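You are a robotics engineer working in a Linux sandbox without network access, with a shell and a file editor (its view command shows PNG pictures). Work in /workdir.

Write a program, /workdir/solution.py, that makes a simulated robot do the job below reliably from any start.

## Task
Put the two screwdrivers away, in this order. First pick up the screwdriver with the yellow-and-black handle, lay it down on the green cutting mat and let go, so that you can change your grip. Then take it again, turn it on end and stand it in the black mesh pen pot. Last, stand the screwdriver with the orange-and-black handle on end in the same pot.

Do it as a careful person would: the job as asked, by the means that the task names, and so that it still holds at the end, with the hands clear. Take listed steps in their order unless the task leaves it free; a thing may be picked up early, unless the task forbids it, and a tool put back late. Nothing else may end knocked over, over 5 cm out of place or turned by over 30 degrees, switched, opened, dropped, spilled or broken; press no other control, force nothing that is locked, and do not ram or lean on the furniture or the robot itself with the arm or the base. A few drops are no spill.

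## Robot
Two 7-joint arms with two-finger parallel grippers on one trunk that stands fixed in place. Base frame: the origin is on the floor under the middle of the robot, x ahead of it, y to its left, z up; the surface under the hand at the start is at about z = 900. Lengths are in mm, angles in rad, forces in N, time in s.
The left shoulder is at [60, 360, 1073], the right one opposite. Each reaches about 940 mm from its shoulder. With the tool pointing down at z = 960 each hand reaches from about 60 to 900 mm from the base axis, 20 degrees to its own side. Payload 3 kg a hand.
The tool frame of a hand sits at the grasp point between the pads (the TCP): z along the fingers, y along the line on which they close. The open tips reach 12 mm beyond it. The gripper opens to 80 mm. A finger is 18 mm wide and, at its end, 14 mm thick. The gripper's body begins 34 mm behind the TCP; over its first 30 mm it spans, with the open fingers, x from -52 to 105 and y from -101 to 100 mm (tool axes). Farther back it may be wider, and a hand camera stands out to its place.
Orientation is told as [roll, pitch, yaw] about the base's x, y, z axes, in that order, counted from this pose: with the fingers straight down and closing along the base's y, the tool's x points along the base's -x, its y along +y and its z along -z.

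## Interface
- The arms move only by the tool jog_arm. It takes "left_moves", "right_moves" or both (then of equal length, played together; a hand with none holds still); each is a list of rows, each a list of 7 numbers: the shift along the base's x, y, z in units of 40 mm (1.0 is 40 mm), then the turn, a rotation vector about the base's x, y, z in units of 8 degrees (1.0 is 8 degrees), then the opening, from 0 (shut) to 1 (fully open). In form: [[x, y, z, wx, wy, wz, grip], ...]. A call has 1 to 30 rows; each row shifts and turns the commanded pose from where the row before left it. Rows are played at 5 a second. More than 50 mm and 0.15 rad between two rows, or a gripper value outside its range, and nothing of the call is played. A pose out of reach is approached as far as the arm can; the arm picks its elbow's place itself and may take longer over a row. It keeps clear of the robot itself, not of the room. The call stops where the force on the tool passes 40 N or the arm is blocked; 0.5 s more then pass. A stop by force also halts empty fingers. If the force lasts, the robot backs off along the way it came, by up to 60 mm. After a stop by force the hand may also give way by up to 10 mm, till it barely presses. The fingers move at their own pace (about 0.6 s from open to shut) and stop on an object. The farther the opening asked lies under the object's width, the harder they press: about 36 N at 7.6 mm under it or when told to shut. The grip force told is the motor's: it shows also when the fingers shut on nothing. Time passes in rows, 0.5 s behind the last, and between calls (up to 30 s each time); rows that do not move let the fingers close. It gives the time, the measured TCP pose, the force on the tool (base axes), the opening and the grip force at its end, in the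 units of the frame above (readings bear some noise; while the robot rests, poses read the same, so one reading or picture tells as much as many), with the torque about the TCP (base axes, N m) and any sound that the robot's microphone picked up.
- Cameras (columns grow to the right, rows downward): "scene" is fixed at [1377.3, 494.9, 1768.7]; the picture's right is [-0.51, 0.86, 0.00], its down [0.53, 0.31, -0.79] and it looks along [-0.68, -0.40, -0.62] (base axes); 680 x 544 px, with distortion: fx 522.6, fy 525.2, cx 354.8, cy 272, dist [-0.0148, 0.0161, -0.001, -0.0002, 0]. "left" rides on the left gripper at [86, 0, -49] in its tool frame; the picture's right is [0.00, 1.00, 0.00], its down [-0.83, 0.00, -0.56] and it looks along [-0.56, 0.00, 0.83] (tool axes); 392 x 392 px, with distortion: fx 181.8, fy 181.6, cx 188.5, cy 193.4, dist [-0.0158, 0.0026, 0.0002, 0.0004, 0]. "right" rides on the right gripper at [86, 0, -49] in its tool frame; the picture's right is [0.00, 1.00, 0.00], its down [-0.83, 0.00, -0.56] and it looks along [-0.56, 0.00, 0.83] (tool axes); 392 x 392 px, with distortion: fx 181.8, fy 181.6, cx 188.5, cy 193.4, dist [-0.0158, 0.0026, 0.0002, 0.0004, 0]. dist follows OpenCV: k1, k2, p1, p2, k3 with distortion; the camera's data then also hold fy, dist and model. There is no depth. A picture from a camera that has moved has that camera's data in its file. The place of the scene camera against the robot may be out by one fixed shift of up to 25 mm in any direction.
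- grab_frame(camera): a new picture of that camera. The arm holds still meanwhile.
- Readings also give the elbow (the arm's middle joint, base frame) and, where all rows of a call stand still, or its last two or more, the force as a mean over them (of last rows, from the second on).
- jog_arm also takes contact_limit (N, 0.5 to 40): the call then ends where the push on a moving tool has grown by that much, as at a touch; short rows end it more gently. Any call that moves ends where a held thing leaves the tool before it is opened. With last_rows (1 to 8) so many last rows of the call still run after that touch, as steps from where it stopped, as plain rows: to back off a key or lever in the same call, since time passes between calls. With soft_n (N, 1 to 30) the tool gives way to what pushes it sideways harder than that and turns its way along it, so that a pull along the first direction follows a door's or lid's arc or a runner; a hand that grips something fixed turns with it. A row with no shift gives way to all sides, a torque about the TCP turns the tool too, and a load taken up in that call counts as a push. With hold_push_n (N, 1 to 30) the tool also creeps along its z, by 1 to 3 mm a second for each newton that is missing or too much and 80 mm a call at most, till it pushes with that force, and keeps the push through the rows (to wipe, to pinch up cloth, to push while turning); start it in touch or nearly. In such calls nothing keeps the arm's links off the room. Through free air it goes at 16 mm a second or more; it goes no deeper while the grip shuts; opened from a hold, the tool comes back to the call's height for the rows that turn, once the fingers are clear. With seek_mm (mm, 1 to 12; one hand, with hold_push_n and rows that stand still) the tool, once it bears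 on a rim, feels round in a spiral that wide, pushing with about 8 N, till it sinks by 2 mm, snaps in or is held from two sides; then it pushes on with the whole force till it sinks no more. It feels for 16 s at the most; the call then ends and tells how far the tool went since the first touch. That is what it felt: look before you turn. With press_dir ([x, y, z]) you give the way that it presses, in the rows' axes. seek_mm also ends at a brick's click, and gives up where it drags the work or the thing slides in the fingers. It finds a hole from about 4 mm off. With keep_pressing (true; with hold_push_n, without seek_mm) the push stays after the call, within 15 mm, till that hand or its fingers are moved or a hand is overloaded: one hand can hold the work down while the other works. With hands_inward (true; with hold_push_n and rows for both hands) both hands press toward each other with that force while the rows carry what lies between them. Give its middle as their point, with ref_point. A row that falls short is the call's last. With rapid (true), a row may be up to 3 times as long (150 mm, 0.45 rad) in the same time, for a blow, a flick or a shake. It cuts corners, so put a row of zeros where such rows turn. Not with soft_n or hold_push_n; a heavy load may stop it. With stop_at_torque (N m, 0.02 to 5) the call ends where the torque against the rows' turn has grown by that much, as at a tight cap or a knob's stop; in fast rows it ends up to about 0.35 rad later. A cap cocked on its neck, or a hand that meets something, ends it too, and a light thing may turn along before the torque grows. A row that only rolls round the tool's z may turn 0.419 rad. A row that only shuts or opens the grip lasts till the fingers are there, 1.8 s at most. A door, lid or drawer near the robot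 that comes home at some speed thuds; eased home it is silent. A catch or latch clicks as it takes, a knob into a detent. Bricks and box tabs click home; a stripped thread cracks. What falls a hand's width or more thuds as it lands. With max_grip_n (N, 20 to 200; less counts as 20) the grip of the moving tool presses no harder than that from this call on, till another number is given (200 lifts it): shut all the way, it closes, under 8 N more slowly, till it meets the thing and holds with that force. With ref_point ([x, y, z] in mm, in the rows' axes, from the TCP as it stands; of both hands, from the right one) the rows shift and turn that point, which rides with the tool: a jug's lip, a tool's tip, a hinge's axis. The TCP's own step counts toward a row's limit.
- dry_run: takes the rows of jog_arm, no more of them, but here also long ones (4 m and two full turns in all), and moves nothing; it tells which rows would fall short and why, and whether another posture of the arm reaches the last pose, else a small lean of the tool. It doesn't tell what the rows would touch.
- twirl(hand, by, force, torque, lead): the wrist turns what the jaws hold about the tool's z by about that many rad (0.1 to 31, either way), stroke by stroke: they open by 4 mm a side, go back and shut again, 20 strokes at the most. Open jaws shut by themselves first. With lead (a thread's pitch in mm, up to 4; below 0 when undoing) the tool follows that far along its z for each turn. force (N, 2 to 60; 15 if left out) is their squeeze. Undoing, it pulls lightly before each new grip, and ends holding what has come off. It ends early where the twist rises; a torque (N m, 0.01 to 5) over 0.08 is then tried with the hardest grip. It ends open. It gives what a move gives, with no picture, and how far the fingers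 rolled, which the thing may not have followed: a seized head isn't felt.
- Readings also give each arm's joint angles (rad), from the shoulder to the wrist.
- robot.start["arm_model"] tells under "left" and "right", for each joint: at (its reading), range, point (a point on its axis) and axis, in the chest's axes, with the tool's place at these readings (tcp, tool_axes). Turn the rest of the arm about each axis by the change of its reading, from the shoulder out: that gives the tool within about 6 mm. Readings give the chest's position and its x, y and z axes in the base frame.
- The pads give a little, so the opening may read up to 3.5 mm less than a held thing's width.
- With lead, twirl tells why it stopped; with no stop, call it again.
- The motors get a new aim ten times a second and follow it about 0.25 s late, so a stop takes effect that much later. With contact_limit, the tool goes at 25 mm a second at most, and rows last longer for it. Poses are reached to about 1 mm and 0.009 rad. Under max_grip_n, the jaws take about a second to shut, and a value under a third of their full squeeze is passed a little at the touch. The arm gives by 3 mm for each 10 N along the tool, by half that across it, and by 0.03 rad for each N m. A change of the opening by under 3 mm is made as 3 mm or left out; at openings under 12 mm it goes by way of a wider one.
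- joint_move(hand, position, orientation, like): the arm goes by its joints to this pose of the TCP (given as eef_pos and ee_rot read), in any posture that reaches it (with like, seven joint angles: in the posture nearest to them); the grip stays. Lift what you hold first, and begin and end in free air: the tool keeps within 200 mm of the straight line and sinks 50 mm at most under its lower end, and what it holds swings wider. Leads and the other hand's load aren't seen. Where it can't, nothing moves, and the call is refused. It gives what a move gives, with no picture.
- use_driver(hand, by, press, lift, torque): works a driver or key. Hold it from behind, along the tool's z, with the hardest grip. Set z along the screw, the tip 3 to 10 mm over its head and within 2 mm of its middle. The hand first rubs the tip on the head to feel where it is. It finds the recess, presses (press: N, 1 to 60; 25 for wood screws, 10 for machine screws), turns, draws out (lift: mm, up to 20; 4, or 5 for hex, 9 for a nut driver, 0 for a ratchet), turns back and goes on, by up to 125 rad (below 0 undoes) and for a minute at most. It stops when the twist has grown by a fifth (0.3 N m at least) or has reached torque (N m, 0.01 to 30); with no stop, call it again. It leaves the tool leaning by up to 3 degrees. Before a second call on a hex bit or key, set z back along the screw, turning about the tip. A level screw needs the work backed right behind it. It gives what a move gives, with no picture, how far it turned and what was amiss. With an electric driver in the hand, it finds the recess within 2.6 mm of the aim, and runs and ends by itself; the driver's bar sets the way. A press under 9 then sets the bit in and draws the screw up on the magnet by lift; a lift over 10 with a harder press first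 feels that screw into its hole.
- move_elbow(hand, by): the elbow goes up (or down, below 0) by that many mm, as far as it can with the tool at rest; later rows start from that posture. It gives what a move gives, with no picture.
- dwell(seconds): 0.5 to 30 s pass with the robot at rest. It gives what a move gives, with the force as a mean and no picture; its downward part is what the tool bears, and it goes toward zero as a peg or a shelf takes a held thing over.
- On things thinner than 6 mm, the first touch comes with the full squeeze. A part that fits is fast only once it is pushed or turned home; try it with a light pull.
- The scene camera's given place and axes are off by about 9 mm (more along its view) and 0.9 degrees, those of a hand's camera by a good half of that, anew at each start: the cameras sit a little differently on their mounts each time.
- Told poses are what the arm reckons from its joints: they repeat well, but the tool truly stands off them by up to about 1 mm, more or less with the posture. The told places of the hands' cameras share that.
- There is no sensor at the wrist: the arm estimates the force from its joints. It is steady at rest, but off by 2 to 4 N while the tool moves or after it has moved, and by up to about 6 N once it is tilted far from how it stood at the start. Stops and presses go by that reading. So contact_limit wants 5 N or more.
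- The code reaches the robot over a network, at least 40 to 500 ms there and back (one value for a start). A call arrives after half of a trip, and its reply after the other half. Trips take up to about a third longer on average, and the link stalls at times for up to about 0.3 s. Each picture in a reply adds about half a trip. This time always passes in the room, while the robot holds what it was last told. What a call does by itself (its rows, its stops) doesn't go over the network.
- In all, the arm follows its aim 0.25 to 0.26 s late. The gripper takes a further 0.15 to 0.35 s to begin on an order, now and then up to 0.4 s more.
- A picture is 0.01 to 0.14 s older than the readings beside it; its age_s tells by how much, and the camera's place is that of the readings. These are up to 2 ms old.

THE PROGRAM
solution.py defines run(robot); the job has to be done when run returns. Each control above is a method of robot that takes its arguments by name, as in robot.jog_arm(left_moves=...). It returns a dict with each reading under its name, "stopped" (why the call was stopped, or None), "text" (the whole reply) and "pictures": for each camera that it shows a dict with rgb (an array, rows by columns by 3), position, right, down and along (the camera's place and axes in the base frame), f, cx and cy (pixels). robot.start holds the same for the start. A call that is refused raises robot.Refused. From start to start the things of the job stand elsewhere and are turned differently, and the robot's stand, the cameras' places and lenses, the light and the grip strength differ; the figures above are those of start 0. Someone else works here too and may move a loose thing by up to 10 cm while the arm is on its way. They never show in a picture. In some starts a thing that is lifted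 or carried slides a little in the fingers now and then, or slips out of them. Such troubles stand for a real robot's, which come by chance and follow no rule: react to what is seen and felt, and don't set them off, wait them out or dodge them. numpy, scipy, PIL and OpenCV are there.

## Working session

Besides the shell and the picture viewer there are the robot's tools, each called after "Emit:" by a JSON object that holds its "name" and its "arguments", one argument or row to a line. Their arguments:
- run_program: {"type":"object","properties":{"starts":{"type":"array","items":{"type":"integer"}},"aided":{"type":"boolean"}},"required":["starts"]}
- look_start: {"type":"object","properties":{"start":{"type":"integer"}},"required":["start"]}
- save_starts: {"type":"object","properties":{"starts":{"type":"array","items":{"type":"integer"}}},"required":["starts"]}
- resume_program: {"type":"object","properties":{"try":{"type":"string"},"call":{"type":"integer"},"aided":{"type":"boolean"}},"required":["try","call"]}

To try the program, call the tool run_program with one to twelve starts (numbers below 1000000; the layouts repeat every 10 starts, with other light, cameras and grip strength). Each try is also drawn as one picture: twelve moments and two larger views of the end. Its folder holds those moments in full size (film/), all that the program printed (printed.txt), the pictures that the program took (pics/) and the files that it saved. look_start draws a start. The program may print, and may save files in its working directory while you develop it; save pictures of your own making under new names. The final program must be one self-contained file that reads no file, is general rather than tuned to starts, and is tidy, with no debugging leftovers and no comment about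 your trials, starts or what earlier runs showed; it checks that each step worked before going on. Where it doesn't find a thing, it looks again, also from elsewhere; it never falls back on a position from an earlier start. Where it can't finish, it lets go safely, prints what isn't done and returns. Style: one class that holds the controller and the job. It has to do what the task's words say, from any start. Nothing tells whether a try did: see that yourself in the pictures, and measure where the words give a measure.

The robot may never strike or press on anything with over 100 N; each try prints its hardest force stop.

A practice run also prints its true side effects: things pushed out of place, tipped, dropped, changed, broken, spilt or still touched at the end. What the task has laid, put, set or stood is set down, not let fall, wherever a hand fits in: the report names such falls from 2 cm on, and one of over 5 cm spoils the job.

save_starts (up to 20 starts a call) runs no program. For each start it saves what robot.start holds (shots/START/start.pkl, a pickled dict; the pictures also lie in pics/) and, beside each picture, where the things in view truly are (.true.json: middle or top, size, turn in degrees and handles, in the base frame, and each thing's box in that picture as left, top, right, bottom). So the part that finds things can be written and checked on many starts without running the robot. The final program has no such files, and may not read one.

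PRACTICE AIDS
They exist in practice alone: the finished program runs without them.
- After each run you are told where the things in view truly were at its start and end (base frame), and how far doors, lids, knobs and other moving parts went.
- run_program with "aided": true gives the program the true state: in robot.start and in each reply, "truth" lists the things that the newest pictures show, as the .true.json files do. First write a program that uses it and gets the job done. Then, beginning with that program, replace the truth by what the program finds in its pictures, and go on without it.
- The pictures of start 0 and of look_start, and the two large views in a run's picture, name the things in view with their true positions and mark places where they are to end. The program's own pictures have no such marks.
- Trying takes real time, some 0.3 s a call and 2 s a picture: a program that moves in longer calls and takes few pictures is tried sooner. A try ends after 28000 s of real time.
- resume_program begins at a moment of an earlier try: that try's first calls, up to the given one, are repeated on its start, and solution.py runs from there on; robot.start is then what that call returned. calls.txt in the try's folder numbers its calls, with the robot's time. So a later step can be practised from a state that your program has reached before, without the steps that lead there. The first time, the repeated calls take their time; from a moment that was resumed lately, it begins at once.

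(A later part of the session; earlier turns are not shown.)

Emit:
{"name": "run_program", "arguments": {
  "starts": [14,10,12,13,18,25,27,34],
  "aided": true
}}

```text
start 14: the program ran to its end; ended at 402 s after 240 calls; force stops 0; side effects: none; picture: runs/012_start14/film.png
truly, at the start (base frame, mm): flat screwdriver middle [433.0, 226.0, 915.0], turned 83.0 degrees; cutting mat middle [798.0, 198.0, 901.0], turned -90.0 degrees; pen pot middle [355.0, -115.0, 949.0], turned 101.0 degrees; cross screwdriver middle [403.0, -346.0, 915.0], turned 65.0 degrees; printed meter cover middle [615.0, 323.0, 928.0], turned 2.0 degrees; brass check valve middle [655.0, 250.0, 925.0], turned 96.0 degrees; brass union nut middle [675.0, 368.0, 926.0], turned to -0.0 degrees (shut 0.0, open 360.0); flow meter middle [738.0, 216.0, 932.0], turned 62.0 degrees; programmer lid middle [599.0, -400.0, 959.0], turned to -0.0 degrees (shut 0.0, open 105.0); white printed meter body middle [743.0, 294.0, 921.0], turned 44.0 degrees; flash button middle [527.0, -443.0, 943.0], slid to -0.0 (shut 0.0, open 2.0); white probe lead middle [644.0, 86.0, 905.0]; flanged brass meter body middle [727.0, 368.0, 921.0], turned 45.0 degrees; board programmer middle [585.0, -400.0, 927.0], turned -90.0 degrees; grey printed turbine body middle [681.0, 42.0, 921.0], turned 97.0 degrees; logger rocker switch middle [750.0, 434.0, 930.0], turned to -11.0 degrees (shut -11.0, open 11.0)
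truly, at the end (base frame, mm): flat screwdriver middle [343.0, -103.0, 1010.0], turned -110.0 degrees; cutting mat middle [798.0, 198.0, 901.0], turned -90.0 degrees; pen pot middle [355.0, -115.0, 949.0], turned 101.0 degrees; cross screwdriver middle [367.0, -128.0, 1005.0], turned -49.0 degrees; hand pump plunger middle [616.0, -560.0, 1022.0], slid to -0.0 (shut 0.0, open 35.0); flash button middle [527.0, -443.0, 943.0], slid to -0.0 (shut 0.0, open 2.0); programmer lid middle [599.0, -400.0, 959.0], turned to -0.0 degrees (shut 0.0, open 105.0); red vent tap middle [572.0, -642.0, 953.0], turned to 90.0 degrees (shut 0.0, open 90.0); brass port plug middle [616.0, -634.0, 960.0], turned -90.0 degrees; air proof tester middle [580.0, -600.0, 942.0], turned -90.0 degrees; board programmer middle [585.0, -400.0, 927.0], turned -90.0 degrees; printed meter cover middle [615.0, 323.0, 928.0], turned 2.0 degrees
truly, parts that move: brass union nut turns from 0 (shut) to 360 (open) degrees: -0 at the start, -0 to -0 on the way, -0 at the end; programmer lid turns from 0 (shut) to 105 (open) degrees: -0 at the start, -0 to -0 on the way, -0 at the end; flash button slides from 0 (shut) to 2 (open) mm: -0 at the start, -0 to -0 on the way, -0 at the end; logger rocker switch turns from -11 (shut) to 11 (open) degrees: -11 at the start, -11 to -11 on the way, -11 at the end; hand pump plunger slides from 0 (shut) to 35 (open) mm: -0 at the start, -0 to -0 on the way, -0 at the end; red vent tap turns from 0 (shut) to 90 (open) degrees: 90 at the start, 90 to 90 on the way, 90 at the end; spacers drawer slides from 0 (shut) to 105 (open) mm: 0 at the start, 0 to 0 on the way, 0 at the end; spare drawer slides from 0 (shut) to 105 (open) mm: 0 at the start, 0 to 0 on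 the way, 0 at the end
Setback: the yellow screwdriver slipped out of the fingers.
Setback: the yellow screwdriver slipped out of the fingers.
Setback: the yellow screwdriver slipped out of the fingers.
Setback: the orange screwdriver slipped out of the fingers.
Both screwdrivers stand in the pot.

start 10: the program ran to its end; ended at 188 s after 121 calls; force stops 0; side effects: none; picture: runs/012_start10/film.png
truly, at the start (base frame, mm): flat screwdriver middle [475.0, 257.0, 915.0], turned -100.0 degrees; cutting mat middle [848.0, 198.0, 901.0], turned -90.0 degrees; pen pot middle [391.0, -111.0, 949.0], turned 29.0 degrees; cross screwdriver middle [431.0, -395.0, 915.0], turned -82.0 degrees; brass check valve middle [705.0, 250.0, 925.0], turned 96.0 degrees; printed meter cover middle [665.0, 323.0, 928.0], turned 2.0 degrees; flow meter middle [788.0, 216.0, 932.0], turned 62.0 degrees; programmer lid middle [649.0, -400.0, 959.0], turned to -0.0 degrees (shut 0.0, open 105.0); white probe lead middle [694.0, 86.0, 905.0]; brass union nut middle [725.0, 368.0, 926.0], turned to -0.0 degrees (shut 0.0, open 360.0); grey printed turbine body middle [731.0, 42.0, 921.0], turned 97.0 degrees; white printed meter body middle [793.0, 294.0, 921.0], turned 44.0 degrees; flash button middle [577.0, -443.0, 943.0], slid to -0.0 (shut 0.0, open 2.0); board programmer middle [635.0, -400.0, 927.0], turned -90.0 degrees; grey sensor manifold middle [839.0, 127.0, 918.0], turned -2.0 degrees; brass pressure sensor middle [820.0, 102.0, 915.0], turned -2.0 degrees
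truly, at the end (base frame, mm): flat screwdriver middle [383.0, -94.0, 1010.0], turned 56.0 degrees; cutting mat middle [848.0, 198.0, 901.0], turned -90.0 degrees; pen pot middle [391.0, -111.0, 949.0], turned 29.0 degrees; cross screwdriver middle [402.0, -127.0, 1005.0], turned -59.0 degrees; hand pump plunger middle [666.0, -560.0, 1022.0], slid to -0.0 (shut 0.0, open 35.0); red vent tap middle [622.0, -642.0, 953.0], turned to 90.0 degrees (shut 0.0, open 90.0); programmer lid middle [649.0, -400.0, 959.0], turned to -0.0 degrees (shut 0.0, open 105.0); air proof tester middle [630.0, -600.0, 942.0], turned -90.0 degrees; brass port plug middle [666.0, -634.0, 960.0], turned -90.0 degrees; board programmer middle [635.0, -400.0, 927.0], turned -90.0 degrees
truly, parts that move: programmer lid turns from 0 (shut) to 105 (open) degrees: -0 at the start, -0 to -0 on the way, -0 at the end; brass union nut turns from 0 (shut) to 360 (open) degrees: -0 at the start, -0 to -0 on the way, -0 at the end; flash button slides from 0 (shut) to 2 (open) mm: -0 at the start, -0 to -0 on the way, -0 at the end; hand pump plunger slides from 0 (shut) to 35 (open) mm: -0 at the start, -0 to -0 on the way, -0 at the end; red vent tap turns from 0 (shut) to 90 (open) degrees: 90 at the start, 90 to 90 on the way, 90 at the end; logger rocker switch turns from -11 (shut) to 11 (open) degrees: -11 at the start, -11 to -11 on the way, -11 at the end; spacers drawer slides from 0 (shut) to 105 (open) mm: 0 at the start, 0 to 0 on the way, 0 at the end; spare drawer slides from 0 (shut) to 105 (open) mm: 0 at the start, 0 to 0 on the way, 0 at the end
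Both screwdrivers stand in the pot.

start 12: the program ran to its end; ended at 224 s after 145 calls; force stops 0; side effects: none; picture: runs/012_start12/film.png
truly, at the start (base frame, mm): flat screwdriver middle [400.0, 239.0, 915.0], turned 3.0 degrees; cutting mat middle [848.0, 298.0, 901.0], turned -90.0 degrees; pen pot middle [448.0, 80.0, 949.0], turned 42.0 degrees; cross screwdriver middle [286.0, -266.0, 915.0], turned 98.0 degrees; printed meter cover middle [665.0, 423.0, 928.0], turned 2.0 degrees; brass check valve middle [705.0, 350.0, 925.0], turned 96.0 degrees; white probe lead middle [694.0, 186.0, 905.0]; programmer lid middle [649.0, -300.0, 959.0], turned to -0.0 degrees (shut 0.0, open 105.0); display lens middle [628.0, 62.0, 904.0], turned 145.0 degrees; flash button middle [577.0, -343.0, 943.0], slid to -0.0 (shut 0.0, open 2.0); grey printed turbine body middle [731.0, 142.0, 921.0], turned 97.0 degrees
truly, at the end (base frame, mm): flat screwdriver middle [439.0, 98.0, 1010.0], turned 62.0 degrees; cutting mat middle [848.0, 298.0, 901.0], turned -90.0 degrees; pen pot middle [448.0, 80.0, 949.0], turned 42.0 degrees; cross screwdriver middle [456.0, 63.0, 1005.0], turned -61.0 degrees; hand pump plunger middle [666.0, -460.0, 1022.0], slid to -0.0 (shut 0.0, open 35.0); red vent tap middle [622.0, -542.0, 953.0], turned to 90.0 degrees (shut 0.0, open 90.0); flash button middle [577.0, -343.0, 943.0], slid to -0.0 (shut 0.0, open 2.0); brass port plug middle [666.0, -534.0, 960.0], turned -90.0 degrees; air proof tester middle [630.0, -500.0, 942.0], turned -90.0 degrees; printed meter cover middle [665.0, 423.0, 928.0], turned 2.0 degrees; programmer lid middle [649.0, -300.0, 959.0], turned to -0.0 degrees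 (shut 0.0, open 105.0)
truly, parts that move: programmer lid turns from 0 (shut) to 105 (open) degrees: -0 at the start, -0 to -0 on the way, -0 at the end; flash button slides from 0 (shut) to 2 (open) mm: -0 at the start, -0 to -0 on the way, -0 at the end; hand pump plunger slides from 0 (shut) to 35 (open) mm: -0 at the start, -0 to -0 on the way, -0 at the end; red vent tap turns from 0 (shut) to 90 (open) degrees: 90 at the start, 90 to 90 on the way, 90 at the end; brass union nut turns from 0 (shut) to 360 (open) degrees: -0 at the start, -0 to -0 on the way, -0 at the end; logger rocker switch turns from -11 (shut) to 11 (open) degrees: -11 at the start, -11 to -11 on the way, -11 at the end; back nuts drawer slides from 0 (shut) to 105 (open) mm: 0 at the start, 0 to 0 on the way, 0 at the end
Setback: the yellow screwdriver slipped out of the fingers.
Both screwdrivers stand in the pot.

start 13: the program ran to its end; ended at 177 s after 116 calls; force stops 0; side effects: none; picture: runs/012_start13/film.png
truly, at the start (base frame, mm): flat screwdriver middle [379.0, 337.0, 915.0], turned -113.0 degrees; cutting mat middle [848.0, 248.0, 901.0], turned -90.0 degrees; pen pot middle [472.0, 27.0, 949.0], turned 5.0 degrees; cross screwdriver middle [454.0, -306.0, 915.0], turned -121.0 degrees; programmer lid middle [649.0, -350.0, 959.0], turned to -0.0 degrees (shut 0.0, open 105.0); flash button middle [577.0, -393.0, 943.0], slid to -0.0 (shut 0.0, open 2.0); board programmer middle [635.0, -350.0, 927.0], turned -90.0 degrees; printed meter cover middle [665.0, 373.0, 928.0], turned 2.0 degrees; brass check valve middle [705.0, 300.0, 925.0], turned 96.0 degrees; display lens middle [628.0, 12.0, 904.0], turned 145.0 degrees; hand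 pump plunger middle [666.0, -510.0, 1022.0], slid to -0.0 (shut 0.0, open 35.0); brass union nut middle [725.0, 418.0, 926.0], turned to -0.0 degrees (shut 0.0, open 360.0); white probe lead middle [694.0, 136.0, 905.0]; flow meter middle [788.0, 266.0, 932.0], turned 62.0 degrees; four-pin plug middle [767.0, -49.0, 905.0], turned 20.0 degrees; white printed meter body middle [793.0, 344.0, 921.0], turned 44.0 degrees
truly, at the end (base frame, mm): flat screwdriver middle [459.0, 49.0, 1010.0], turned 110.0 degrees; cutting mat middle [848.0, 248.0, 901.0], turned -90.0 degrees; pen pot middle [472.0, 27.0, 949.0], turned 5.0 degrees; cross screwdriver middle [483.0, 10.0, 1005.0], turned -63.0 degrees; hand pump plunger middle [666.0, -510.0, 1022.0], slid to -0.0 (shut 0.0, open 35.0); red vent tap middle [622.0, -592.0, 953.0], turned to 90.0 degrees (shut 0.0, open 90.0); brass port plug middle [666.0, -584.0, 960.0], turned -90.0 degrees; air proof tester middle [630.0, -550.0, 942.0], turned -90.0 degrees; programmer lid middle [649.0, -350.0, 959.0], turned to -0.0 degrees (shut 0.0, open 105.0); board programmer middle [635.0, -350.0, 927.0], turned -90.0 degrees; printed meter cover middle [665.0, 373.0, 928.0], turned 2.0 degrees
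truly, parts that move: programmer lid turns from 0 (shut) to 105 (open) degrees: -0 at the start, -0 to -0 on the way, -0 at the end; flash button slides from 0 (shut) to 2 (open) mm: -0 at the start, -0 to -0 on the way, -0 at the end; hand pump plunger slides from 0 (shut) to 35 (open) mm: -0 at the start, -0 to -0 on the way, -0 at the end; brass union nut turns from 0 (shut) to 360 (open) degrees: -0 at the start, -0 to -0 on the way, -0 at the end; red vent tap turns from 0 (shut) to 90 (open) degrees: 90 at the start, 90 to 90 on the way, 90 at the end; logger rocker switch turns from -11 (shut) to 11 (open) degrees: -11 at the start, -11 to -11 on the way, -11 at the end; ribbed union nut turns from 0 (shut) to 360 (open) degrees: 0 at the start, 0 to 0 on the way, 0 at the end; meter power button slides from 0 (shut) to 1 (open) mm: -0 at the start, -0 to -0 on the way, -0 at the end
Both screwdrivers stand in the pot.

start 18: the program ran to its end; ended at 240 s after 112 calls; force stops 0; side effects: none; picture: runs/012_start18/film.png
truly, at the start (base frame, mm): flat screwdriver middle [302.0, 202.0, 915.0], turned 96.0 degrees; cutting mat middle [848.0, 148.0, 901.0], turned -90.0 degrees; pen pot middle [371.0, -73.0, 949.0], turned -94.0 degrees; cross screwdriver middle [403.0, -234.0, 915.0], turned 0.0 degrees; printed meter cover middle [665.0, 273.0, 928.0], turned 2.0 degrees; brass union nut middle [725.0, 318.0, 926.0], turned to -0.0 degrees (shut 0.0, open 360.0); brass check valve middle [705.0, 200.0, 925.0], turned 96.0 degrees; flanged brass meter body middle [777.0, 318.0, 921.0], turned 45.0 degrees; logger rocker switch middle [800.0, 384.0, 930.0], turned to -11.0 degrees (shut -11.0, open 11.0); white printed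 meter body middle [793.0, 244.0, 921.0], turned 44.0 degrees; pressure logger middle [771.0, 464.0, 937.0], turned -80.0 degrees; flow meter middle [788.0, 166.0, 932.0], turned 62.0 degrees; programmer lid middle [649.0, -450.0, 959.0], turned to -0.0 degrees (shut 0.0, open 105.0); flash button middle [577.0, -493.0, 943.0], slid to -0.0 (shut 0.0, open 2.0); display lens middle [628.0, -88.0, 904.0], turned 145.0 degrees; white probe lead middle [694.0, 36.0, 905.0]
truly, at the end (base frame, mm): flat screwdriver middle [358.0, -53.0, 1010.0], turned 101.0 degrees; cutting mat middle [848.0, 148.0, 901.0], turned -90.0 degrees; pen pot middle [371.0, -73.0, 949.0], turned -94.0 degrees; cross screwdriver middle [382.0, -88.0, 1005.0], turned -58.0 degrees; flash button middle [577.0, -493.0, 943.0], slid to -0.0 (shut 0.0, open 2.0); hand pump plunger middle [666.0, -610.0, 1022.0], slid to -0.0 (shut 0.0, open 35.0); programmer lid middle [649.0, -450.0, 959.0], turned to -0.0 degrees (shut 0.0, open 105.0); board programmer middle [635.0, -450.0, 927.0], turned -90.0 degrees; red vent tap middle [622.0, -692.0, 953.0], turned to 90.0 degrees (shut 0.0, open 90.0); air proof tester middle [630.0, -650.0, 942.0], turned -90.0 degrees; failed resin print middle [577.0, 714.0, 917.0], turned -65.0 degrees; brass port plug middle [666.0, -684.0, 960.0], turned -90.0 degrees
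truly, parts that move: brass union nut turns from 0 (shut) to 360 (open) degrees: -0 at the start, -0 to -0 on the way, -0 at the end; logger rocker switch turns from -11 (shut) to 11 (open) degrees: -11 at the start, -11 to -11 on the way, -11 at the end; programmer lid turns from 0 (shut) to 105 (open) degrees: -0 at the start, -0 to -0 on the way, -0 at the end; flash button slides from 0 (shut) to 2 (open) mm: -0 at the start, -0 to -0 on the way, -0 at the end; hand pump plunger slides from 0 (shut) to 35 (open) mm: -0 at the start, -0 to -0 on the way, -0 at the end; red vent tap turns from 0 (shut) to 90 (open) degrees: 90 at the start, 90 to 90 on the way, 90 at the end
Both screwdrivers stand in the pot.

start 25: the program ran to its end; ended at 200 s after 118 calls; force stops 0; side effects: none; picture: runs/012_start25/film.png
truly, at the start (base frame, mm): flat screwdriver middle [333.0, 316.0, 915.0], turned -65.0 degrees; cutting mat middle [848.0, 198.0, 901.0], turned -90.0 degrees; pen pot middle [475.0, -101.0, 949.0], turned -113.0 degrees; cross screwdriver middle [355.0, -312.0, 915.0], turned 109.0 degrees; programmer lid middle [650.0, -400.0, 959.0], turned to -0.0 degrees (shut 0.0, open 105.0); printed meter cover middle [665.0, 323.0, 928.0], turned 2.0 degrees; flash button middle [577.0, -443.0, 943.0], slid to -0.0 (shut 0.0, open 2.0); board programmer middle [635.0, -400.0, 927.0], turned -90.0 degrees; brass check valve middle [705.0, 250.0, 925.0], turned 96.0 degrees; brass union nut middle [725.0, 369.0, 926.0], turned to -0.0 degrees (shut 0.0, open 360.0); display lens middle [628.0, -38.0, 904.0], turned 145.0 degrees; hand pump plunger middle [666.0, -560.0, 1022.0], slid to -0.0 (shut 0.0, open 35.0); four-pin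 plug middle [767.0, -98.0, 905.0], turned 20.0 degrees; flow meter middle [788.0, 217.0, 932.0], turned 62.0 degrees; white printed meter body middle [793.0, 294.0, 921.0], turned 44.0 degrees; flanged brass meter body middle [777.0, 368.0, 921.0], turned 45.0 degrees
truly, at the end (base frame, mm): flat screwdriver middle [468.0, -84.0, 1010.0], turned 59.0 degrees; cutting mat middle [848.0, 198.0, 901.0], turned -90.0 degrees; pen pot middle [475.0, -101.0, 949.0], turned -113.0 degrees; cross screwdriver middle [486.0, -118.0, 1005.0], turned -59.0 degrees; hand pump plunger middle [666.0, -560.0, 1022.0], slid to -0.0 (shut 0.0, open 35.0); red vent tap middle [622.0, -642.0, 953.0], turned to 90.0 degrees (shut 0.0, open 90.0); programmer lid middle [650.0, -400.0, 959.0], turned to -0.0 degrees (shut 0.0, open 105.0); air proof tester middle [630.0, -600.0, 942.0], turned -90.0 degrees; brass port plug middle [666.0, -634.0, 960.0], turned -90.0 degrees; board programmer middle [635.0, -400.0, 927.0], turned -90.0 degrees
truly, parts that move: programmer lid turns from 0 (shut) to 105 (open) degrees: -0 at the start, -0 to -0 on the way, -0 at the end; flash button slides from 0 (shut) to 2 (open) mm: -0 at the start, -0 to -0 on the way, -0 at the end; brass union nut turns from 0 (shut) to 360 (open) degrees: -0 at the start, -0 to -0 on the way, -0 at the end; hand pump plunger slides from 0 (shut) to 35 (open) mm: -0 at the start, -0 to -0 on the way, -0 at the end; red vent tap turns from 0 (shut) to 90 (open) degrees: 90 at the start, 90 to 90 on the way, 90 at the end; meter power button slides from 0 (shut) to 1 (open) mm: -0 at the start, -0 to -0 on the way, -0 at the end; ribbed union nut turns from 0 (shut) to 360 (open) degrees: 0 at the start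, 0 to 0 on the way, 0 at the end; logger rocker switch turns from -11 (shut) to 11 (open) degrees: -11 at the start, -11 to -11 on the way, -11 at the end
Both screwdrivers stand in the pot.

start 27: the program ran to its end; ended at 188 s after 124 calls; force stops 0; side effects: none; picture: runs/012_start27/film.png
truly, at the start (base frame, mm): flat screwdriver middle [314.0, 171.0, 915.0], turned 58.0 degrees; cutting mat middle [848.0, 248.0, 901.0], turned -90.0 degrees; pen pot middle [424.0, -36.0, 949.0], turned -122.0 degrees; cross screwdriver middle [423.0, -399.0, 915.0], turned -168.0 degrees; programmer lid middle [650.0, -350.0, 959.0], turned to -0.0 degrees (shut 0.0, open 105.0); flash button middle [577.0, -393.0, 943.0], slid to -0.0 (shut 0.0, open 2.0); board programmer middle [635.0, -350.0, 927.0], turned -90.0 degrees; brass check valve middle [705.0, 300.0, 925.0], turned 96.0 degrees; printed meter cover middle [665.0, 373.0, 928.0], turned 2.0 degrees; display lens middle [628.0, 12.0, 904.0], turned 145.0 degrees; white probe lead middle [694.0, 136.0, 905.0]; hand pump plunger middle [666.0, -510.0, 1022.0], slid to -0.0 (shut 0.0, open 35.0); grey printed turbine body middle [731.0, 93.0, 921.0], turned 97.0 degrees
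truly, at the end (base frame, mm): flat screwdriver middle [415.0, -20.0, 1010.0], turned 77.0 degrees; cutting mat middle [848.0, 248.0, 901.0], turned -90.0 degrees; pen pot middle [424.0, -36.0, 949.0], turned -122.0 degrees; cross screwdriver middle [434.0, -53.0, 1005.0], turned -61.0 degrees; hand pump plunger middle [666.0, -510.0, 1022.0], slid to -0.0 (shut 0.0, open 35.0); red vent tap middle [622.0, -592.0, 953.0], turned to 90.0 degrees (shut 0.0, open 90.0); brass port plug middle [666.0, -584.0, 960.0], turned -90.0 degrees; air proof tester middle [630.0, -550.0, 942.0], turned -90.0 degrees; programmer lid middle [650.0, -350.0, 959.0], turned to -0.0 degrees (shut 0.0, open 105.0); board programmer middle [635.0, -350.0, 927.0], turned -90.0 degrees; printed meter cover middle [665.0, 373.0, 928.0], turned 2.0 degrees
truly, parts that move: programmer lid turns from 0 (shut) to 105 (open) degrees: -0 at the start, -0 to -0 on the way, -0 at the end; flash button slides from 0 (shut) to 2 (open) mm: -0 at the start, -0 to -0 on the way, -0 at the end; hand pump plunger slides from 0 (shut) to 35 (open) mm: -0 at the start, -0 to -0 on the way, -0 at the end; red vent tap turns from 0 (shut) to 90 (open) degrees: 90 at the start, 90 to 90 on the way, 90 at the end; brass union nut turns from 0 (shut) to 360 (open) degrees: -0 at the start, -0 to -0 on the way, -0 at the end; logger rocker switch turns from -11 (shut) to 11 (open) degrees: -11 at the start, -11 to -11 on the way, -11 at the end
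Both screwdrivers stand in the pot.

start 34: the program ran to its end; ended at 237 s after 156 calls; force stops 0; side effects: none; picture: runs/012_start34/film.png
truly, at the start (base frame, mm): flat screwdriver middle [433.0, 226.0, 915.0], turned 83.0 degrees; cutting mat middle [798.0, 198.0, 901.0], turned -90.0 degrees; pen pot middle [355.0, -115.0, 949.0], turned 101.0 degrees; cross screwdriver middle [403.0, -346.0, 915.0], turned 65.0 degrees; programmer lid middle [600.0, -400.0, 959.0], turned to -0.0 degrees (shut 0.0, open 105.0); flash button middle [527.0, -443.0, 943.0], slid to -0.0 (shut 0.0, open 2.0); board programmer middle [585.0, -400.0, 927.0], turned -90.0 degrees; hand pump plunger middle [616.0, -560.0, 1022.0], slid to -0.0 (shut 0.0, open 35.0); brass check valve middle [655.0, 250.0, 925.0], turned 96.0 degrees; printed meter cover middle [615.0, 323.0, 928.0], turned 2.0 degrees; white probe lead middle [644.0, 86.0, 905.0]; grey printed turbine body middle [681.0, 43.0, 921.0], turned 97.0 degrees; display lens middle [578.0, -38.0, 904.0], turned 145.0 degrees
truly, at the end (base frame, mm): flat screwdriver middle [348.0, -95.0, 1010.0], turned 59.0 degrees; cutting mat middle [798.0, 198.0, 901.0], turned -90.0 degrees; pen pot middle [354.0, -112.0, 949.0], turned 101.0 degrees; cross screwdriver middle [364.0, -130.0, 1005.0], turned -63.0 degrees; hand pump plunger middle [616.0, -560.0, 1022.0], slid to -0.0 (shut 0.0, open 35.0); flash button middle [527.0, -443.0, 943.0], slid to -0.0 (shut 0.0, open 2.0); programmer lid middle [600.0, -400.0, 959.0], turned to -0.0 degrees (shut 0.0, open 105.0); red vent tap middle [572.0, -642.0, 953.0], turned to 90.0 degrees (shut 0.0, open 90.0); brass port plug middle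 [616.0, -634.0, 960.0], turned -90.0 degrees; air proof tester middle [580.0, -600.0, 942.0], turned -90.0 degrees; board programmer middle [585.0, -400.0, 927.0], turned -90.0 degrees; printed meter cover middle [615.0, 323.0, 928.0], turned 2.0 degrees
truly, parts that move: programmer lid turns from 0 (shut) to 105 (open) degrees: -0 at the start, -0 to -0 on the way, -0 at the end; flash button slides from 0 (shut) to 2 (open) mm: -0 at the start, -0 to -0 on the way, -0 at the end; hand pump plunger slides from 0 (shut) to 35 (open) mm: -0 at the start, -0 to -0 on the way, -0 at the end; red vent tap turns from 0 (shut) to 90 (open) degrees: 90 at the start, 90 to 90 on the way, 90 at the end; brass union nut turns from 0 (shut) to 360 (open) degrees: -0 at the start, -0 to -0 on the way, -0 at the end; logger rocker switch turns from -11 (shut) to 11 (open) degrees: -11 at the start, -11 to -11 on the way, -11 at the end; back nuts drawer slides from 0 (shut) to 105 (open) mm: 0 at the start, 0 to 0 on the way, 0 at the end; spacers drawer slides from 0 (shut) to 105 (open) mm: 0 at the start, 0 to 0 on the way, 0 at the end
Both screwdrivers stand in the pot.
```

```bash
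cd /workdir && ls && wc -l src/*.py && cat build.sh && ls runs | tail -20
```

```text
base.py
build.sh
core.py
dbg1.py
dbg10.py
dbg11.py
dbg12.py
dbg13.py
dbg14.py
dbg15.py
dbg16.py
dbg2.py
dbg3.py
dbg4.py
dbg5.py
dbg6.py
dbg7.py
dbg8.py
dbg9.py
exp1.py
exp2.py
exp3.py
exp4.py
final.py
kin.py
mont.py
pics
ptest.py
runs
shots
solution.py
spot.py
src
src_bak1
src_bak2
start0
util.py
view
   59 src/dev.py
  195 src/head.py
  115 src/head_old.py
  474 src/job.py
  123 src/move.py
   61 src/plan.py
  254 src/see.py
  212 src/see_old.py
    4 src/tail.py
 1497 total
#!/bin/sh
cd /workdir
cat src/head.py src/see.py src/plan.py src/move.py src/job.py > core.py
cat core.py src/tail.py > final.py
if [ "$1" = final ]; then cp final.py solution.py; else cat core.py src/dev.py > solution.py; fi
python3 -c "import ast;ast.parse(open('solution.py').read())"
010_start0
010_start2
010_start3
010_start8
011_start11
011_start14
011_start15
011_start16
011_start17
011_start19
011_start21
011_start24
012_start10
012_start12
012_start13
012_start14
012_start18
012_start25
012_start27
012_start34
```

```bash
cd /workdir && cat src/head.py src/see.py
```

```text
"""Put the two screwdrivers away in the mesh pen pot.

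The yellow one is first carried by its handle to a bare part of the cutting mat and let go there.
Each screwdriver is then taken by its shaft, turned on end and stood in the pot on its heavy
handle, while the other hand's camera watches. Lengths are in mm, in the robot's base frame.
"""
from contextlib import suppress
from functools import partial
from itertools import chain, product
from types import SimpleNamespace

import cv2
import numpy as np
from scipy.optimize import least_squares
from scipy.spatial.transform import Rotation

EX, EY, UP = np.eye(3)
STILL = np.zeros(3)

SIDE = {"left": 1, "right": -1}
OTHER = {"left": "right", "right": "left"}
SHOULDER = {"left": (60.0, 360.0, 1073.0), "right": (60.0, -360.0, 1073.0)}
TOOL_DOWN = np.diag([-1.0, 1.0, -1.0])
WRIST_RANGE = np.radians(160.0)
CAMERA_AT = np.array([86.0, 0.0, -49.0])
CAMERA_ALONG = np.array([-0.56, 0.0, 0.83])
# Points on the side of the hand that faces the work: its body, the box under it and the camera.
HAND_FACE = np.array([(x, y, -34.0) for x in (-30, 0, 30) for y in range(-100, 101, 20)]
                     + [(x, y, -34.0) for x in (-52, 65, 85, 105) for y in (-20, 0, 20)])
FINGERS = np.array([(0.0, y, 0.0) for y in (-45, -30, 30, 45)])
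GRIP_OPENING = 0.72

BENCH_Z = 900.0
CLUTTER_Z = 1030.0
CARRYING_HEIGHTS = (965.0, 1055.0, 1175.0, 1280.0)
MAT_THICKNESS = 3.0
PLAN_CORNER = np.array([100.0, -760.0])
PLAN_CELL = 4.0
PLAN_SHAPE = (220, 380)

POT_RADIUS = 40.0
POT_HEIGHT = 98.0
POT_BAND = 7.0
POT_FLOOR_Z = BENCH_Z + 2.0
POT_RIM_Z = BENCH_Z + POT_HEIGHT

# A screwdriver is told by its butt and the way its tip points. The handle has three bands,
# each a list of (distance from the butt, radius): coloured butt, black grip, coloured neck.
HUES = {"yellow": (40.0, 72.0), "orange": (10.0, 32.0)}
BANDS = (
    ((0.0, 6.0), (4.0, 11.5), (10.0, 15.0), (18.0, 16.0)),
    ((18.0, 16.0), (45.0, 16.0), (65.0, 14.6), (81.0, 12.3)),
    ((81.0, 12.3), (99.0, 12.8), (104.0, 11.5), (106.5, 8.0)),
)
LENGTH = 214.0
HANDLE_RADIUS = 15.5
NECK_AT = 94.0
BALANCE_AT = 75.0

# A grip is (distance from the butt, lean of the wrist toward the hand's camera, facing), best first.
# Facing 1 has the camera on the side of the tip. Only the shaft grips serve to stand a screwdriver.
SHAFT_GRIPS = ((145.0, 0.21, 1), (133.0, 0.1, 1), (160.0, 0.21, 1))
CARRYING_GRIPS = (*((along, 0.0, facing) for along in (58.0, 40.0, 70.0) for facing in (1, -1)),
                  (30.0, -0.42, 1), (70.0, -0.42, -1), (145.0, 0.21, 1), (160.0, -0.21, -1))
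LYING_FREEDOMS = ((EX, STILL), (EY, STILL), (STILL, UP))
STANDING_FREEDOMS = ((EX, STILL), (EY, STILL), (UP, STILL), (STILL, EX), (STILL, EY))


def unit(vector):
    vector = np.asarray(vector, float)
    return vector / np.maximum(np.linalg.norm(vector, axis=-1, keepdims=True), 1e-9)


def level(angle):
    """Horizontal unit vector(s) at this azimuth."""
    angle = np.asarray(angle, float)
    return np.stack([np.cos(angle), np.sin(angle), np.zeros_like(angle)], -1)


def azimuth(vector):
    return np.arctan2(vector[..., 1], vector[..., 0])


def wrap(angle):
    return (angle + np.pi) % (2 * np.pi) - np.pi


def turn(rotation_vector):
    return Rotation.from_rotvec(rotation_vector).as_matrix()


def frame(x_hint, z_axis):
    """Axes (as columns) with z as given and x as near to the hint as can be."""
    z = unit(z_axis)
    y = unit(np.cross(z, x_hint))
    return np.stack([np.cross(y, z), y, z], -1)


def at_height(point, z):
    return np.array([point[0], point[1], z], float)


def gap(a, b):
    """Horizontal distance."""
    return np.linalg.norm((np.asarray(a) - np.asarray(b))[..., :2], axis=-1)


def grid(*axes):
    return np.stack(np.meshgrid(*axes, indexing="ij"), -1).reshape(-1, len(axes)).astype(float)


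def ramp(value, low, high):
    return np.clip((value - low) / (high - low), 0.0, 1.0)


def project(view, points):
    """Pixel places and depths of points in a view."""
    local = (np.asarray(points, float) - view.eye) @ view.axes
    depth = local[..., 2]
    flat = np.clip(local[..., :2] / np.maximum(depth, 1.0)[..., None], -3.0, 3.0)
    r2 = np.minimum((flat ** 2).sum(-1, keepdims=True), 2.5)
    return flat * (1 + view.dist[0] * r2 + view.dist[1] * r2 ** 2) * view.focal + view.centre, depth


def hit(view, pixels, z):
    """Where the rays through these pixels meet the level z."""
    flat = (np.asarray(pixels, float) - view.centre) / view.focal
    r2 = (flat ** 2).sum(-1, keepdims=True)
    flat = flat / (1 + view.dist[0] * r2 + view.dist[1] * r2 ** 2)
    rays = np.concatenate([flat, np.ones_like(r2)], -1) @ view.axes.T
    return view.eye + rays * (z - view.eye[2]) / np.minimum(rays[..., 2:], -1e-3)


def sample(image, pixels, outside=0.0):
    """Bilinear values of a one-channel image at pixel places."""
    flat = np.asarray(pixels, np.float32).reshape(-1, 2)
    padded = np.zeros(((len(flat) // 1024 + 1) * 1024, 2), np.float32)
    padded[:len(flat)] = flat
    values = cv2.remap(image, padded.reshape(-1, 1024, 2), None, cv2.INTER_LINEAR, borderValue=outside)
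    return values.ravel()[:len(flat)].reshape(np.shape(pixels)[:-1])


def plan_points(z):
    """The middles of the cells of the bench's plan, at a height."""
    cells = np.moveaxis(np.indices(PLAN_SHAPE), 0, -1)
    return np.dstack([PLAN_CORNER + PLAN_CELL * cells, np.full(PLAN_SHAPE, z)])


def on_plan(plan, points):
    """The values of a plan under these points; 0 beyond it."""
    return sample(np.float32(plan), ((points[..., :2] - PLAN_CORNER) / PLAN_CELL)[..., ::-1])


def closed(mask, size):
    """A mask with its gaps narrower than size filled."""
    return cv2.morphologyEx(np.uint8(mask), cv2.MORPH_CLOSE, np.ones((size, size))) > 0


def opened(mask, size):
    """A mask without its parts narrower than size."""
    return ~closed(~mask, size)


def inset(mask):
    """How far each cell lies within a mask, in cells; negative outside."""
    inner, outer = (cv2.distanceTransform(np.uint8(part), cv2.DIST_L2, 5) for part in (mask > 0, mask == 0))
    return np.clip(inner - outer, -200.0, 200.0)


def apart(pose, other):
    """How much two poses differ, in mm, with 0.01 rad counted as 1 mm."""
    return max(np.linalg.norm(pose[0] - other[0]), 100 * Rotation.from_matrix(pose[1] @ other[1].T).magnitude())


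def raised(pose, z):
    return at_height(pose[0], z), pose[1]


class ScrewdriverJob:
    """Controls the two arms and does the job. A pose is a position and the tool's axes (columns)."""

    def __init__(self, robot):
        self.robot = robot
        self.readings = dict(robot.start)
        self.opening = dict.fromkeys(SIDE, 1.0)
        self.mount = {camera: np.zeros(6) for camera in (*SIDE, "scene")}
        self.overviews = []
        self.plan = None
        self.blocked = []
        self.pot = None
        self.lying = dict.fromkeys(HUES)
        self.held = dict.fromkeys(SIDE)
        self.standing = {}
        self.laid_on_mat = False

    # ------------------------------------------------------------------ pictures

    def look(self, camera, overview=False):
        """A new view. An overview, taken from above with the hand open, is kept for the plan."""
        if overview and self.opening[camera] < 1.0:
            self.set_opening(camera, 1.0)
        view = self.develop(camera, self.robot.grab_frame(camera=camera)["pictures"][camera])
        if overview:
            self.overviews.append(view)
        return view

    def develop(self, camera, picture):
        """A picture as a view: white-balanced against the bench, with its cue maps and camera."""
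        rgb = picture["rgb"].astype(np.float32)
        pixels = rgb[::3, ::3].reshape(-1, 3)
        level_of = pixels.min(1)
        low, high = np.percentile(level_of, [72, 94])
        rgb /= np.maximum(np.median(pixels[(level_of >= low) & (level_of <= high)], 0), 1.0)
        smooth = cv2.GaussianBlur(rgb, (0, 0), 0.7)
        hue, saturation, value = cv2.split(cv2.cvtColor(smooth, cv2.COLOR_RGB2HSV))
        chroma = saturation * value
        greenish = ramp((smooth[..., 1] - smooth[..., 0]) / (value + 0.05), 0.08, 0.2)
        rows, columns = np.indices(value.shape)
        fingers = (rows > 335) | (rows > 232) & (np.abs(columns - picture["cx"]) > 55)
        unmasked = np.float32(~fingers if camera in SIDE else np.ones_like(fingers))
        view = SimpleNamespace(
            camera=camera, rgb=rgb, light=smooth.mean(2), unmasked=unmasked, erased=np.zeros(value.shape, np.uint8),
            green=opened(closed((hue > 130) & (hue < 200) & (saturation > 0.17) & (value > 0.15), 3), 3),
            pale=(saturation < 0.17) & (value > 0.55),
            dark=ramp(value, 0.62, 0.42) * ramp(chroma, 0.22, 0.12) * (1 - greenish),
            colour={name: ramp(chroma, 0.08, 0.36) * ramp(saturation, 0.2, 0.35)
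                    * ramp(hue, first - 4, first) * ramp(hue, last + 4, last)
                    for name, (first, last) in HUES.items()},
            told_eye=np.array(picture["position"], float),
            told_axes=np.column_stack([picture["right"], picture["down"], picture["along"]]),
            focal=np.array([picture["f"], picture.get("fy", picture["f"])], float),
            centre=np.array([picture["cx"], picture["cy"]], float),
            dist=np.array(picture.get("dist", [0.0, 0.0]), float))
        return self.remount(view, self.mount[camera])

    @staticmethod
    def remount(view, mount):
        """Sets a view's camera to its told place, corrected by a shift and turn in its own axes."""
        view.eye = view.told_eye + view.told_axes @ mount[:3]
        view.axes = view.told_axes @ turn(mount[3:])
        return view

    # ------------------------------------------------------------------ seeing the pot

    @staticmethod
    def pot_match(view, feet):
        """For each trial foot point: how well a dark rim ring and a dark base disc show there."""
        feet = np.asarray(feet, float).reshape(-1, 1, 3)
        out = level(np.linspace(0, 2 * np.pi, 48, endpoint=False))
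        middle = feet.mean((0, 1))

        def across(ring, width):
            """Pixel steps across a ring's outline, outward."""
            pixels, depth = project(view, middle + ring)
            along = unit(np.roll(pixels, -1, 0) - np.roll(pixels, 1, 0))
            normal = along[:, ::-1] * [1, -1]
            normal *= np.sign(np.sum(normal * (pixels - pixels.mean(0))))
            return normal * (1.0 + width * view.focal[0] / np.maximum(depth, 30.0))[:, None]

        def light(pixels):
            return sample(view.light, pixels, np.nan)

        ring = out * (POT_RADIUS - 1.0) + UP * (POT_HEIGHT - POT_BAND / 2)
        pixels, step = project(view, feet + ring)[0], across(ring, 3.0)
        rim = np.minimum(light(pixels + step), light(pixels - step)) - light(pixels)
        facing = np.sum(out * (view.eye - middle - out * POT_RADIUS), -1) > 0
        ring = out * (POT_RADIUS - 0.5) + UP * np.where(facing, 0.0, POT_BAND)[:, None]
        pixels, step = project(view, feet + ring)[0], across(ring, 0.5)
        base = light(pixels + step) - light(pixels - step)
        return [np.maximum(np.nan_to_num(cue), -0.02).mean(1) for cue in (rim, base)]

    def fit_pot(self, view, foot, reach, free_height):
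        """The pot's best foot point within reach of a guess, and how well it matches."""
        step = max(reach / 6.0, 0.5)
        while True:
            span = np.arange(-reach, reach + step / 2, step)
            toward = (view.eye - foot) / np.linalg.norm(view.eye - foot)
            depths = span[::2] * 1.5 if free_height else [0.0]
            steps = grid(span, span, depths)
            feet = foot + steps * [1, 1, 0] + steps[:, 2:] * toward
            rim, base = self.pot_match(view, feet)
            best = np.argmax(rim + base)
            foot = feet[best]
            if step < 0.3:
                return SimpleNamespace(foot=foot, rim=rim[best], base=base[best], match=rim[best] + base[best])
            reach, step = 4 * step / 2.5, step / 2.5

    def see_pot(self, view, free_height=False):
        """The pot as this view shows it, or None. Where it was last seen, a weaker match will do."""
        xs, ys = np.arange(120.0, 820.0, 4.0), np.arange(-700.0, 700.0, 4.0)
        spots = grid(xs, ys, [BENCH_Z + 3])
        pixels, depth = project(view, spots)
        plan = np.where(depth > 40, sample(view.light, pixels, 0.5), 0.5).reshape(len(xs), len(ys))
        radius = 4.0 * np.hypot(*np.mgrid[-15:16, -15:16])
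        disc, around = (np.float32(mask / mask.sum()) for mask in (radius < 34, (radius > 46) & (radius < 58)))
        inside = cv2.filter2D(plan, -1, disc)
        blot = cv2.filter2D(np.log(plan + 0.05), -1, around) - np.log(inside + 0.05)
        peaks = np.flatnonzero((blot == cv2.dilate(blot, np.ones((13, 13)))) & (blot > 0.2) & (inside < 0.5))
        peaks = peaks[np.argsort(-blot.ravel()[peaks])][:12]
        fits = [self.fit_pot(view, at_height(spots[peak], BENCH_Z), 15.0, free_height) for peak in peaks]
        fits = [fit for fit in fits if min(fit.rim, fit.base) > 0.06
                and fit.match > (0.3 if self.pot is not None and gap(fit.foot, self.pot) < 15 else 0.45)]
        return max(fits, key=lambda fit: fit.match, default=None)

    @staticmethod
    def solve_mount(views, feet):
        """The camera's error on its mount that makes several sightings of the pot agree."""
        sightings = [(foot - view.eye) @ view.axes for view, foot in zip(views, feet)]

        def misses(x):
            out = [x[:3] / 5.0, x[3:6] / 0.007]
            for view, sighting in zip(views, sightings):
                miss = ((at_height(x[6:], BENCH_Z) - view.told_eye) @ view.told_axes - x[:3]) @ turn(x[3:6]) - sighting
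                ray = unit(sighting)
                out.append((miss - 0.6 * ray * (miss @ ray)) / 0.7)
            return np.concatenate(out)

        result = least_squares(misses, np.r_[np.zeros(6), feet[0][:2]], x_scale=[1, 1, 1, .003, .003, .003, 1, 1])
        return result.x[:6], at_height(result.x[6:], BENCH_Z), np.abs(result.fun[6:]).max() * 0.7

    # ------------------------------------------------------------------ seeing a screwdriver

    @staticmethod
    def outlines(view, butt, way):
        """The pixel outlines of a handle's three bands, with their numbers, farthest first."""
        axes = frame(EX if abs(way[0]) < 0.7 else EY, way)
        circle = level(np.linspace(0, 2 * np.pi, 20, endpoint=False)) @ axes.T
        rings = np.array(BANDS)
        pixels = project(view, butt + rings[..., 0, None, None] * way + rings[..., 1, None, None] * circle)[0]
        abeam = (view.eye - butt) @ way
        distance = np.maximum(rings[:, 0, 0] - abeam, abeam - rings[:, -1, 0])
        return [(band, cv2.convexHull(np.float32(pixels[band].reshape(-1, 2)))[:, 0]) for band in np.argsort(-distance)]

    def render(self, view, butt, way, box):
        """The shares of coloured and of black handle in each pixel of a box (left, top, right, bottom)."""
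        fine = 3
        size = box[2:] - box[:2]
        canvas = np.zeros((size[1] * fine, size[0] * fine, 2), np.uint8)
        for band, outline in self.outlines(view, butt, way):
            corners = np.int32(np.round(((outline - box[:2] + 0.5) * fine - 0.5) * 16))
            cv2.fillConvexPoly(canvas, corners, (0, 255) if band == 1 else (255, 0), cv2.LINE_8, 4)
        small = cv2.resize(canvas, tuple(map(int, size)), interpolation=cv2.INTER_AREA)
        return cv2.GaussianBlur(np.float32(small) / 255, (0, 0), 0.9)

    def fit_driver(self, name, views, butt, way, freedoms):
        """Refines a screwdriver's pose along the given freedoms, each a (shift, turn about the neck).

        The result's match is the overlap of the expected and the seen colour, and its black the
        share of the grip that looks black.
        """
        shifts, turns = np.array(freedoms).transpose(1, 0, 2)
        patches = []
        for view in views:
            corners = np.concatenate([outline for _, outline in self.outlines(view, butt, way)])
            margin = 5 + 0.12 * np.ptp(corners, axis=0).max()
            box = np.int32(np.clip(np.r_[corners.min(0) - margin, corners.max(0) + margin], 0, view.light.shape[::-1] * 2))
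            if min(box[2:] - box[:2]) < 6:
                return SimpleNamespace(butt=butt, way=way, match=0.0, black=0.0)
            patches.append((view, box, np.s_[box[1]:box[3], box[0]:box[2]]))
        colour = np.concatenate([view.colour[name][cut].ravel() for view, _, cut in patches])
        dark = np.concatenate([view.dark[cut].ravel() for view, _, cut in patches])

        def pose(x):
            turned = turn(x @ turns / 60.0) @ way
            return butt + NECK_AT * (way - turned) + x @ shifts, turned

        def pictures(x):
            return [self.render(view, *pose(x), box) for view, box, _ in patches]

        def misses(x):
            paint, black = np.concatenate([picture.reshape(-1, 2) for picture in pictures(x)]).T
            return np.concatenate([0.05 * x, paint - colour, 0.5 * black * (1 - dark)])

        x = np.zeros(len(freedoms))
        now = misses(x)
        for _ in range(20):
            slopes = np.column_stack([misses(x + nudge) - misses(x - nudge) for nudge in np.eye(len(x)) * 0.5])
            step = -np.linalg.solve(slopes.T @ slopes, slopes.T @ now)
            trials = [(misses(x + step * gain), x + step * gain) for gain in (0.5, 1.0, 2.5)]
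            better, moved = min(trials, key=lambda trial: trial[0] @ trial[0])
            if better @ better > now @ now * 0.9995:
                break
            now, x = better, moved
        paint, black = np.concatenate([picture.reshape(-1, 2) for picture in pictures(x)]).T
        near = np.concatenate([cv2.dilate(picture.sum(2), np.ones((7, 7))).ravel() for picture in pictures(x)]) > 0.1
        return SimpleNamespace(
            butt=pose(x)[0], way=pose(x)[1],
            match=np.minimum(paint, colour).sum() / (np.maximum(paint, colour)[near].sum() + 5),
            black=(black * dark).sum() / (black.sum() + 1))

    @staticmethod
    def driver_match(name, view, butts, ways):
        """A quick score for many trial poses: colour on butt and neck, black between them."""
        def along(image, *places):
            points = butts[:, None] + np.array(places)[:, None] * ways[:, None]
            toward = view.eye - points
            outward = unit(toward - np.sum(toward * ways[:, None], -1, keepdims=True) * ways[:, None])
            return sample(image, project(view, points + 9.0 * outward)[0]).mean(1)

        colour = cv2.GaussianBlur(view.colour[name], (0, 0), 1.0)
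        return (along(colour, 87, 94, 101) + 0.7 * along(colour, 3, 7)
                + along(view.dark, 26, 38, 50, 62, 72) - 0.5 * along(colour, 120, 130))

    def see_lying(self, name, view):
        """A screwdriver that lies with its whole handle in this view, or None."""
        count, _, stats, centres = cv2.connectedComponentsWithStats(np.uint8(view.colour[name] > 0.5))
        ways = level(np.radians(np.arange(0, 360, 5)))
        trials = []
        for blob in range(1, count):
            neck = hit(view, centres[blob], BENCH_Z + HANDLE_RADIUS + 5)
            area = stats[blob, cv2.CC_STAT_AREA] * (project(view, neck)[1] / view.focal[0]) ** 2
            if 150 < area < 2500 and 150 < neck[0] < 900 and abs(neck[1]) < 720:
                butts = self.at_rest(neck) - NECK_AT * ways
                scores = self.driver_match(name, view, butts, ways)
                trials.append((scores.max(), butts[scores.argmax()], ways[scores.argmax()]))
        trials.sort(key=lambda trial: -trial[0])
        fits = [self.fit_driver(name, [view], butt, way, LYING_FREEDOMS) for score, butt, way in trials[:4] if score > 1.2]
        fits = [fit for fit in fits if fit.match > 0.45 and fit.black > 0.6 and sample(
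            view.unmasked, project(view, fit.butt + np.array([[-5.0], [50.0], [115.0]]) * fit.way)[0]).min() > 0.5]
        return max(fits, key=lambda fit: fit.match + fit.black, default=None)

    def see_held(self, hand, view, may_swing=True):
        """The held screwdriver as the other hand sees it; it may have slid or swung between the pads."""
        held = self.held[hand]
        position, axes = self.pose(hand)
        butt, way = position + axes @ held.butt, axes @ held.way
        along = (position - butt) @ way
        slides, swings = grid(np.arange(-42, 43, 3), np.radians(np.arange(-36, 37, 3)) if may_swing else [0]).T
        ways = Rotation.from_rotvec(swings[:, None] * axes[:, 1]).apply(way)
        butts = butt + along * way - (along + slides[:, None]) * ways
        best = self.driver_match(held.name, view, butts, ways).argmax()
        freedoms = [(ways[best], STILL), (np.cross(ways[best], axes[:, 1]), STILL)] + [(STILL, axes[:, 1])] * may_swing
        return self.fit_driver(held.name, [view], butts[best], ways[best], freedoms)

    def see_standing(self, name, views):
        """A screwdriver whose neck all these views show in the pot's mouth, its butt told from the pot's foot; or None."""
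        offsets = grid(np.arange(-36, 37, 2), np.arange(-36, 37, 2), np.arange(-16, 15, 2))
        necks = at_height(self.pot, POT_FLOOR_Z + NECK_AT) + offsets[gap(offsets, STILL) < 36]
        shown = np.min([sample(view.colour[name], project(view, necks)[0]) for view in views], axis=0) > 0.4
        if shown.sum() < 60:
            return None
        neck = necks[shown].mean(0)
        offsets = grid(np.arange(-24, 25, 2), np.arange(-24, 25, 2), [0])
        butts = at_height(self.pot, POT_FLOOR_Z) + offsets[gap(offsets, STILL) < 25]
        ways = unit(neck - butts)
        best = sum(self.driver_match(name, view, butts, ways) for view in views).argmax()
        fit = self.fit_driver(name, views, neck - NECK_AT * ways[best], ways[best], STANDING_FREEDOMS)
        fit.butt = fit.butt - self.pot
        return fit
```

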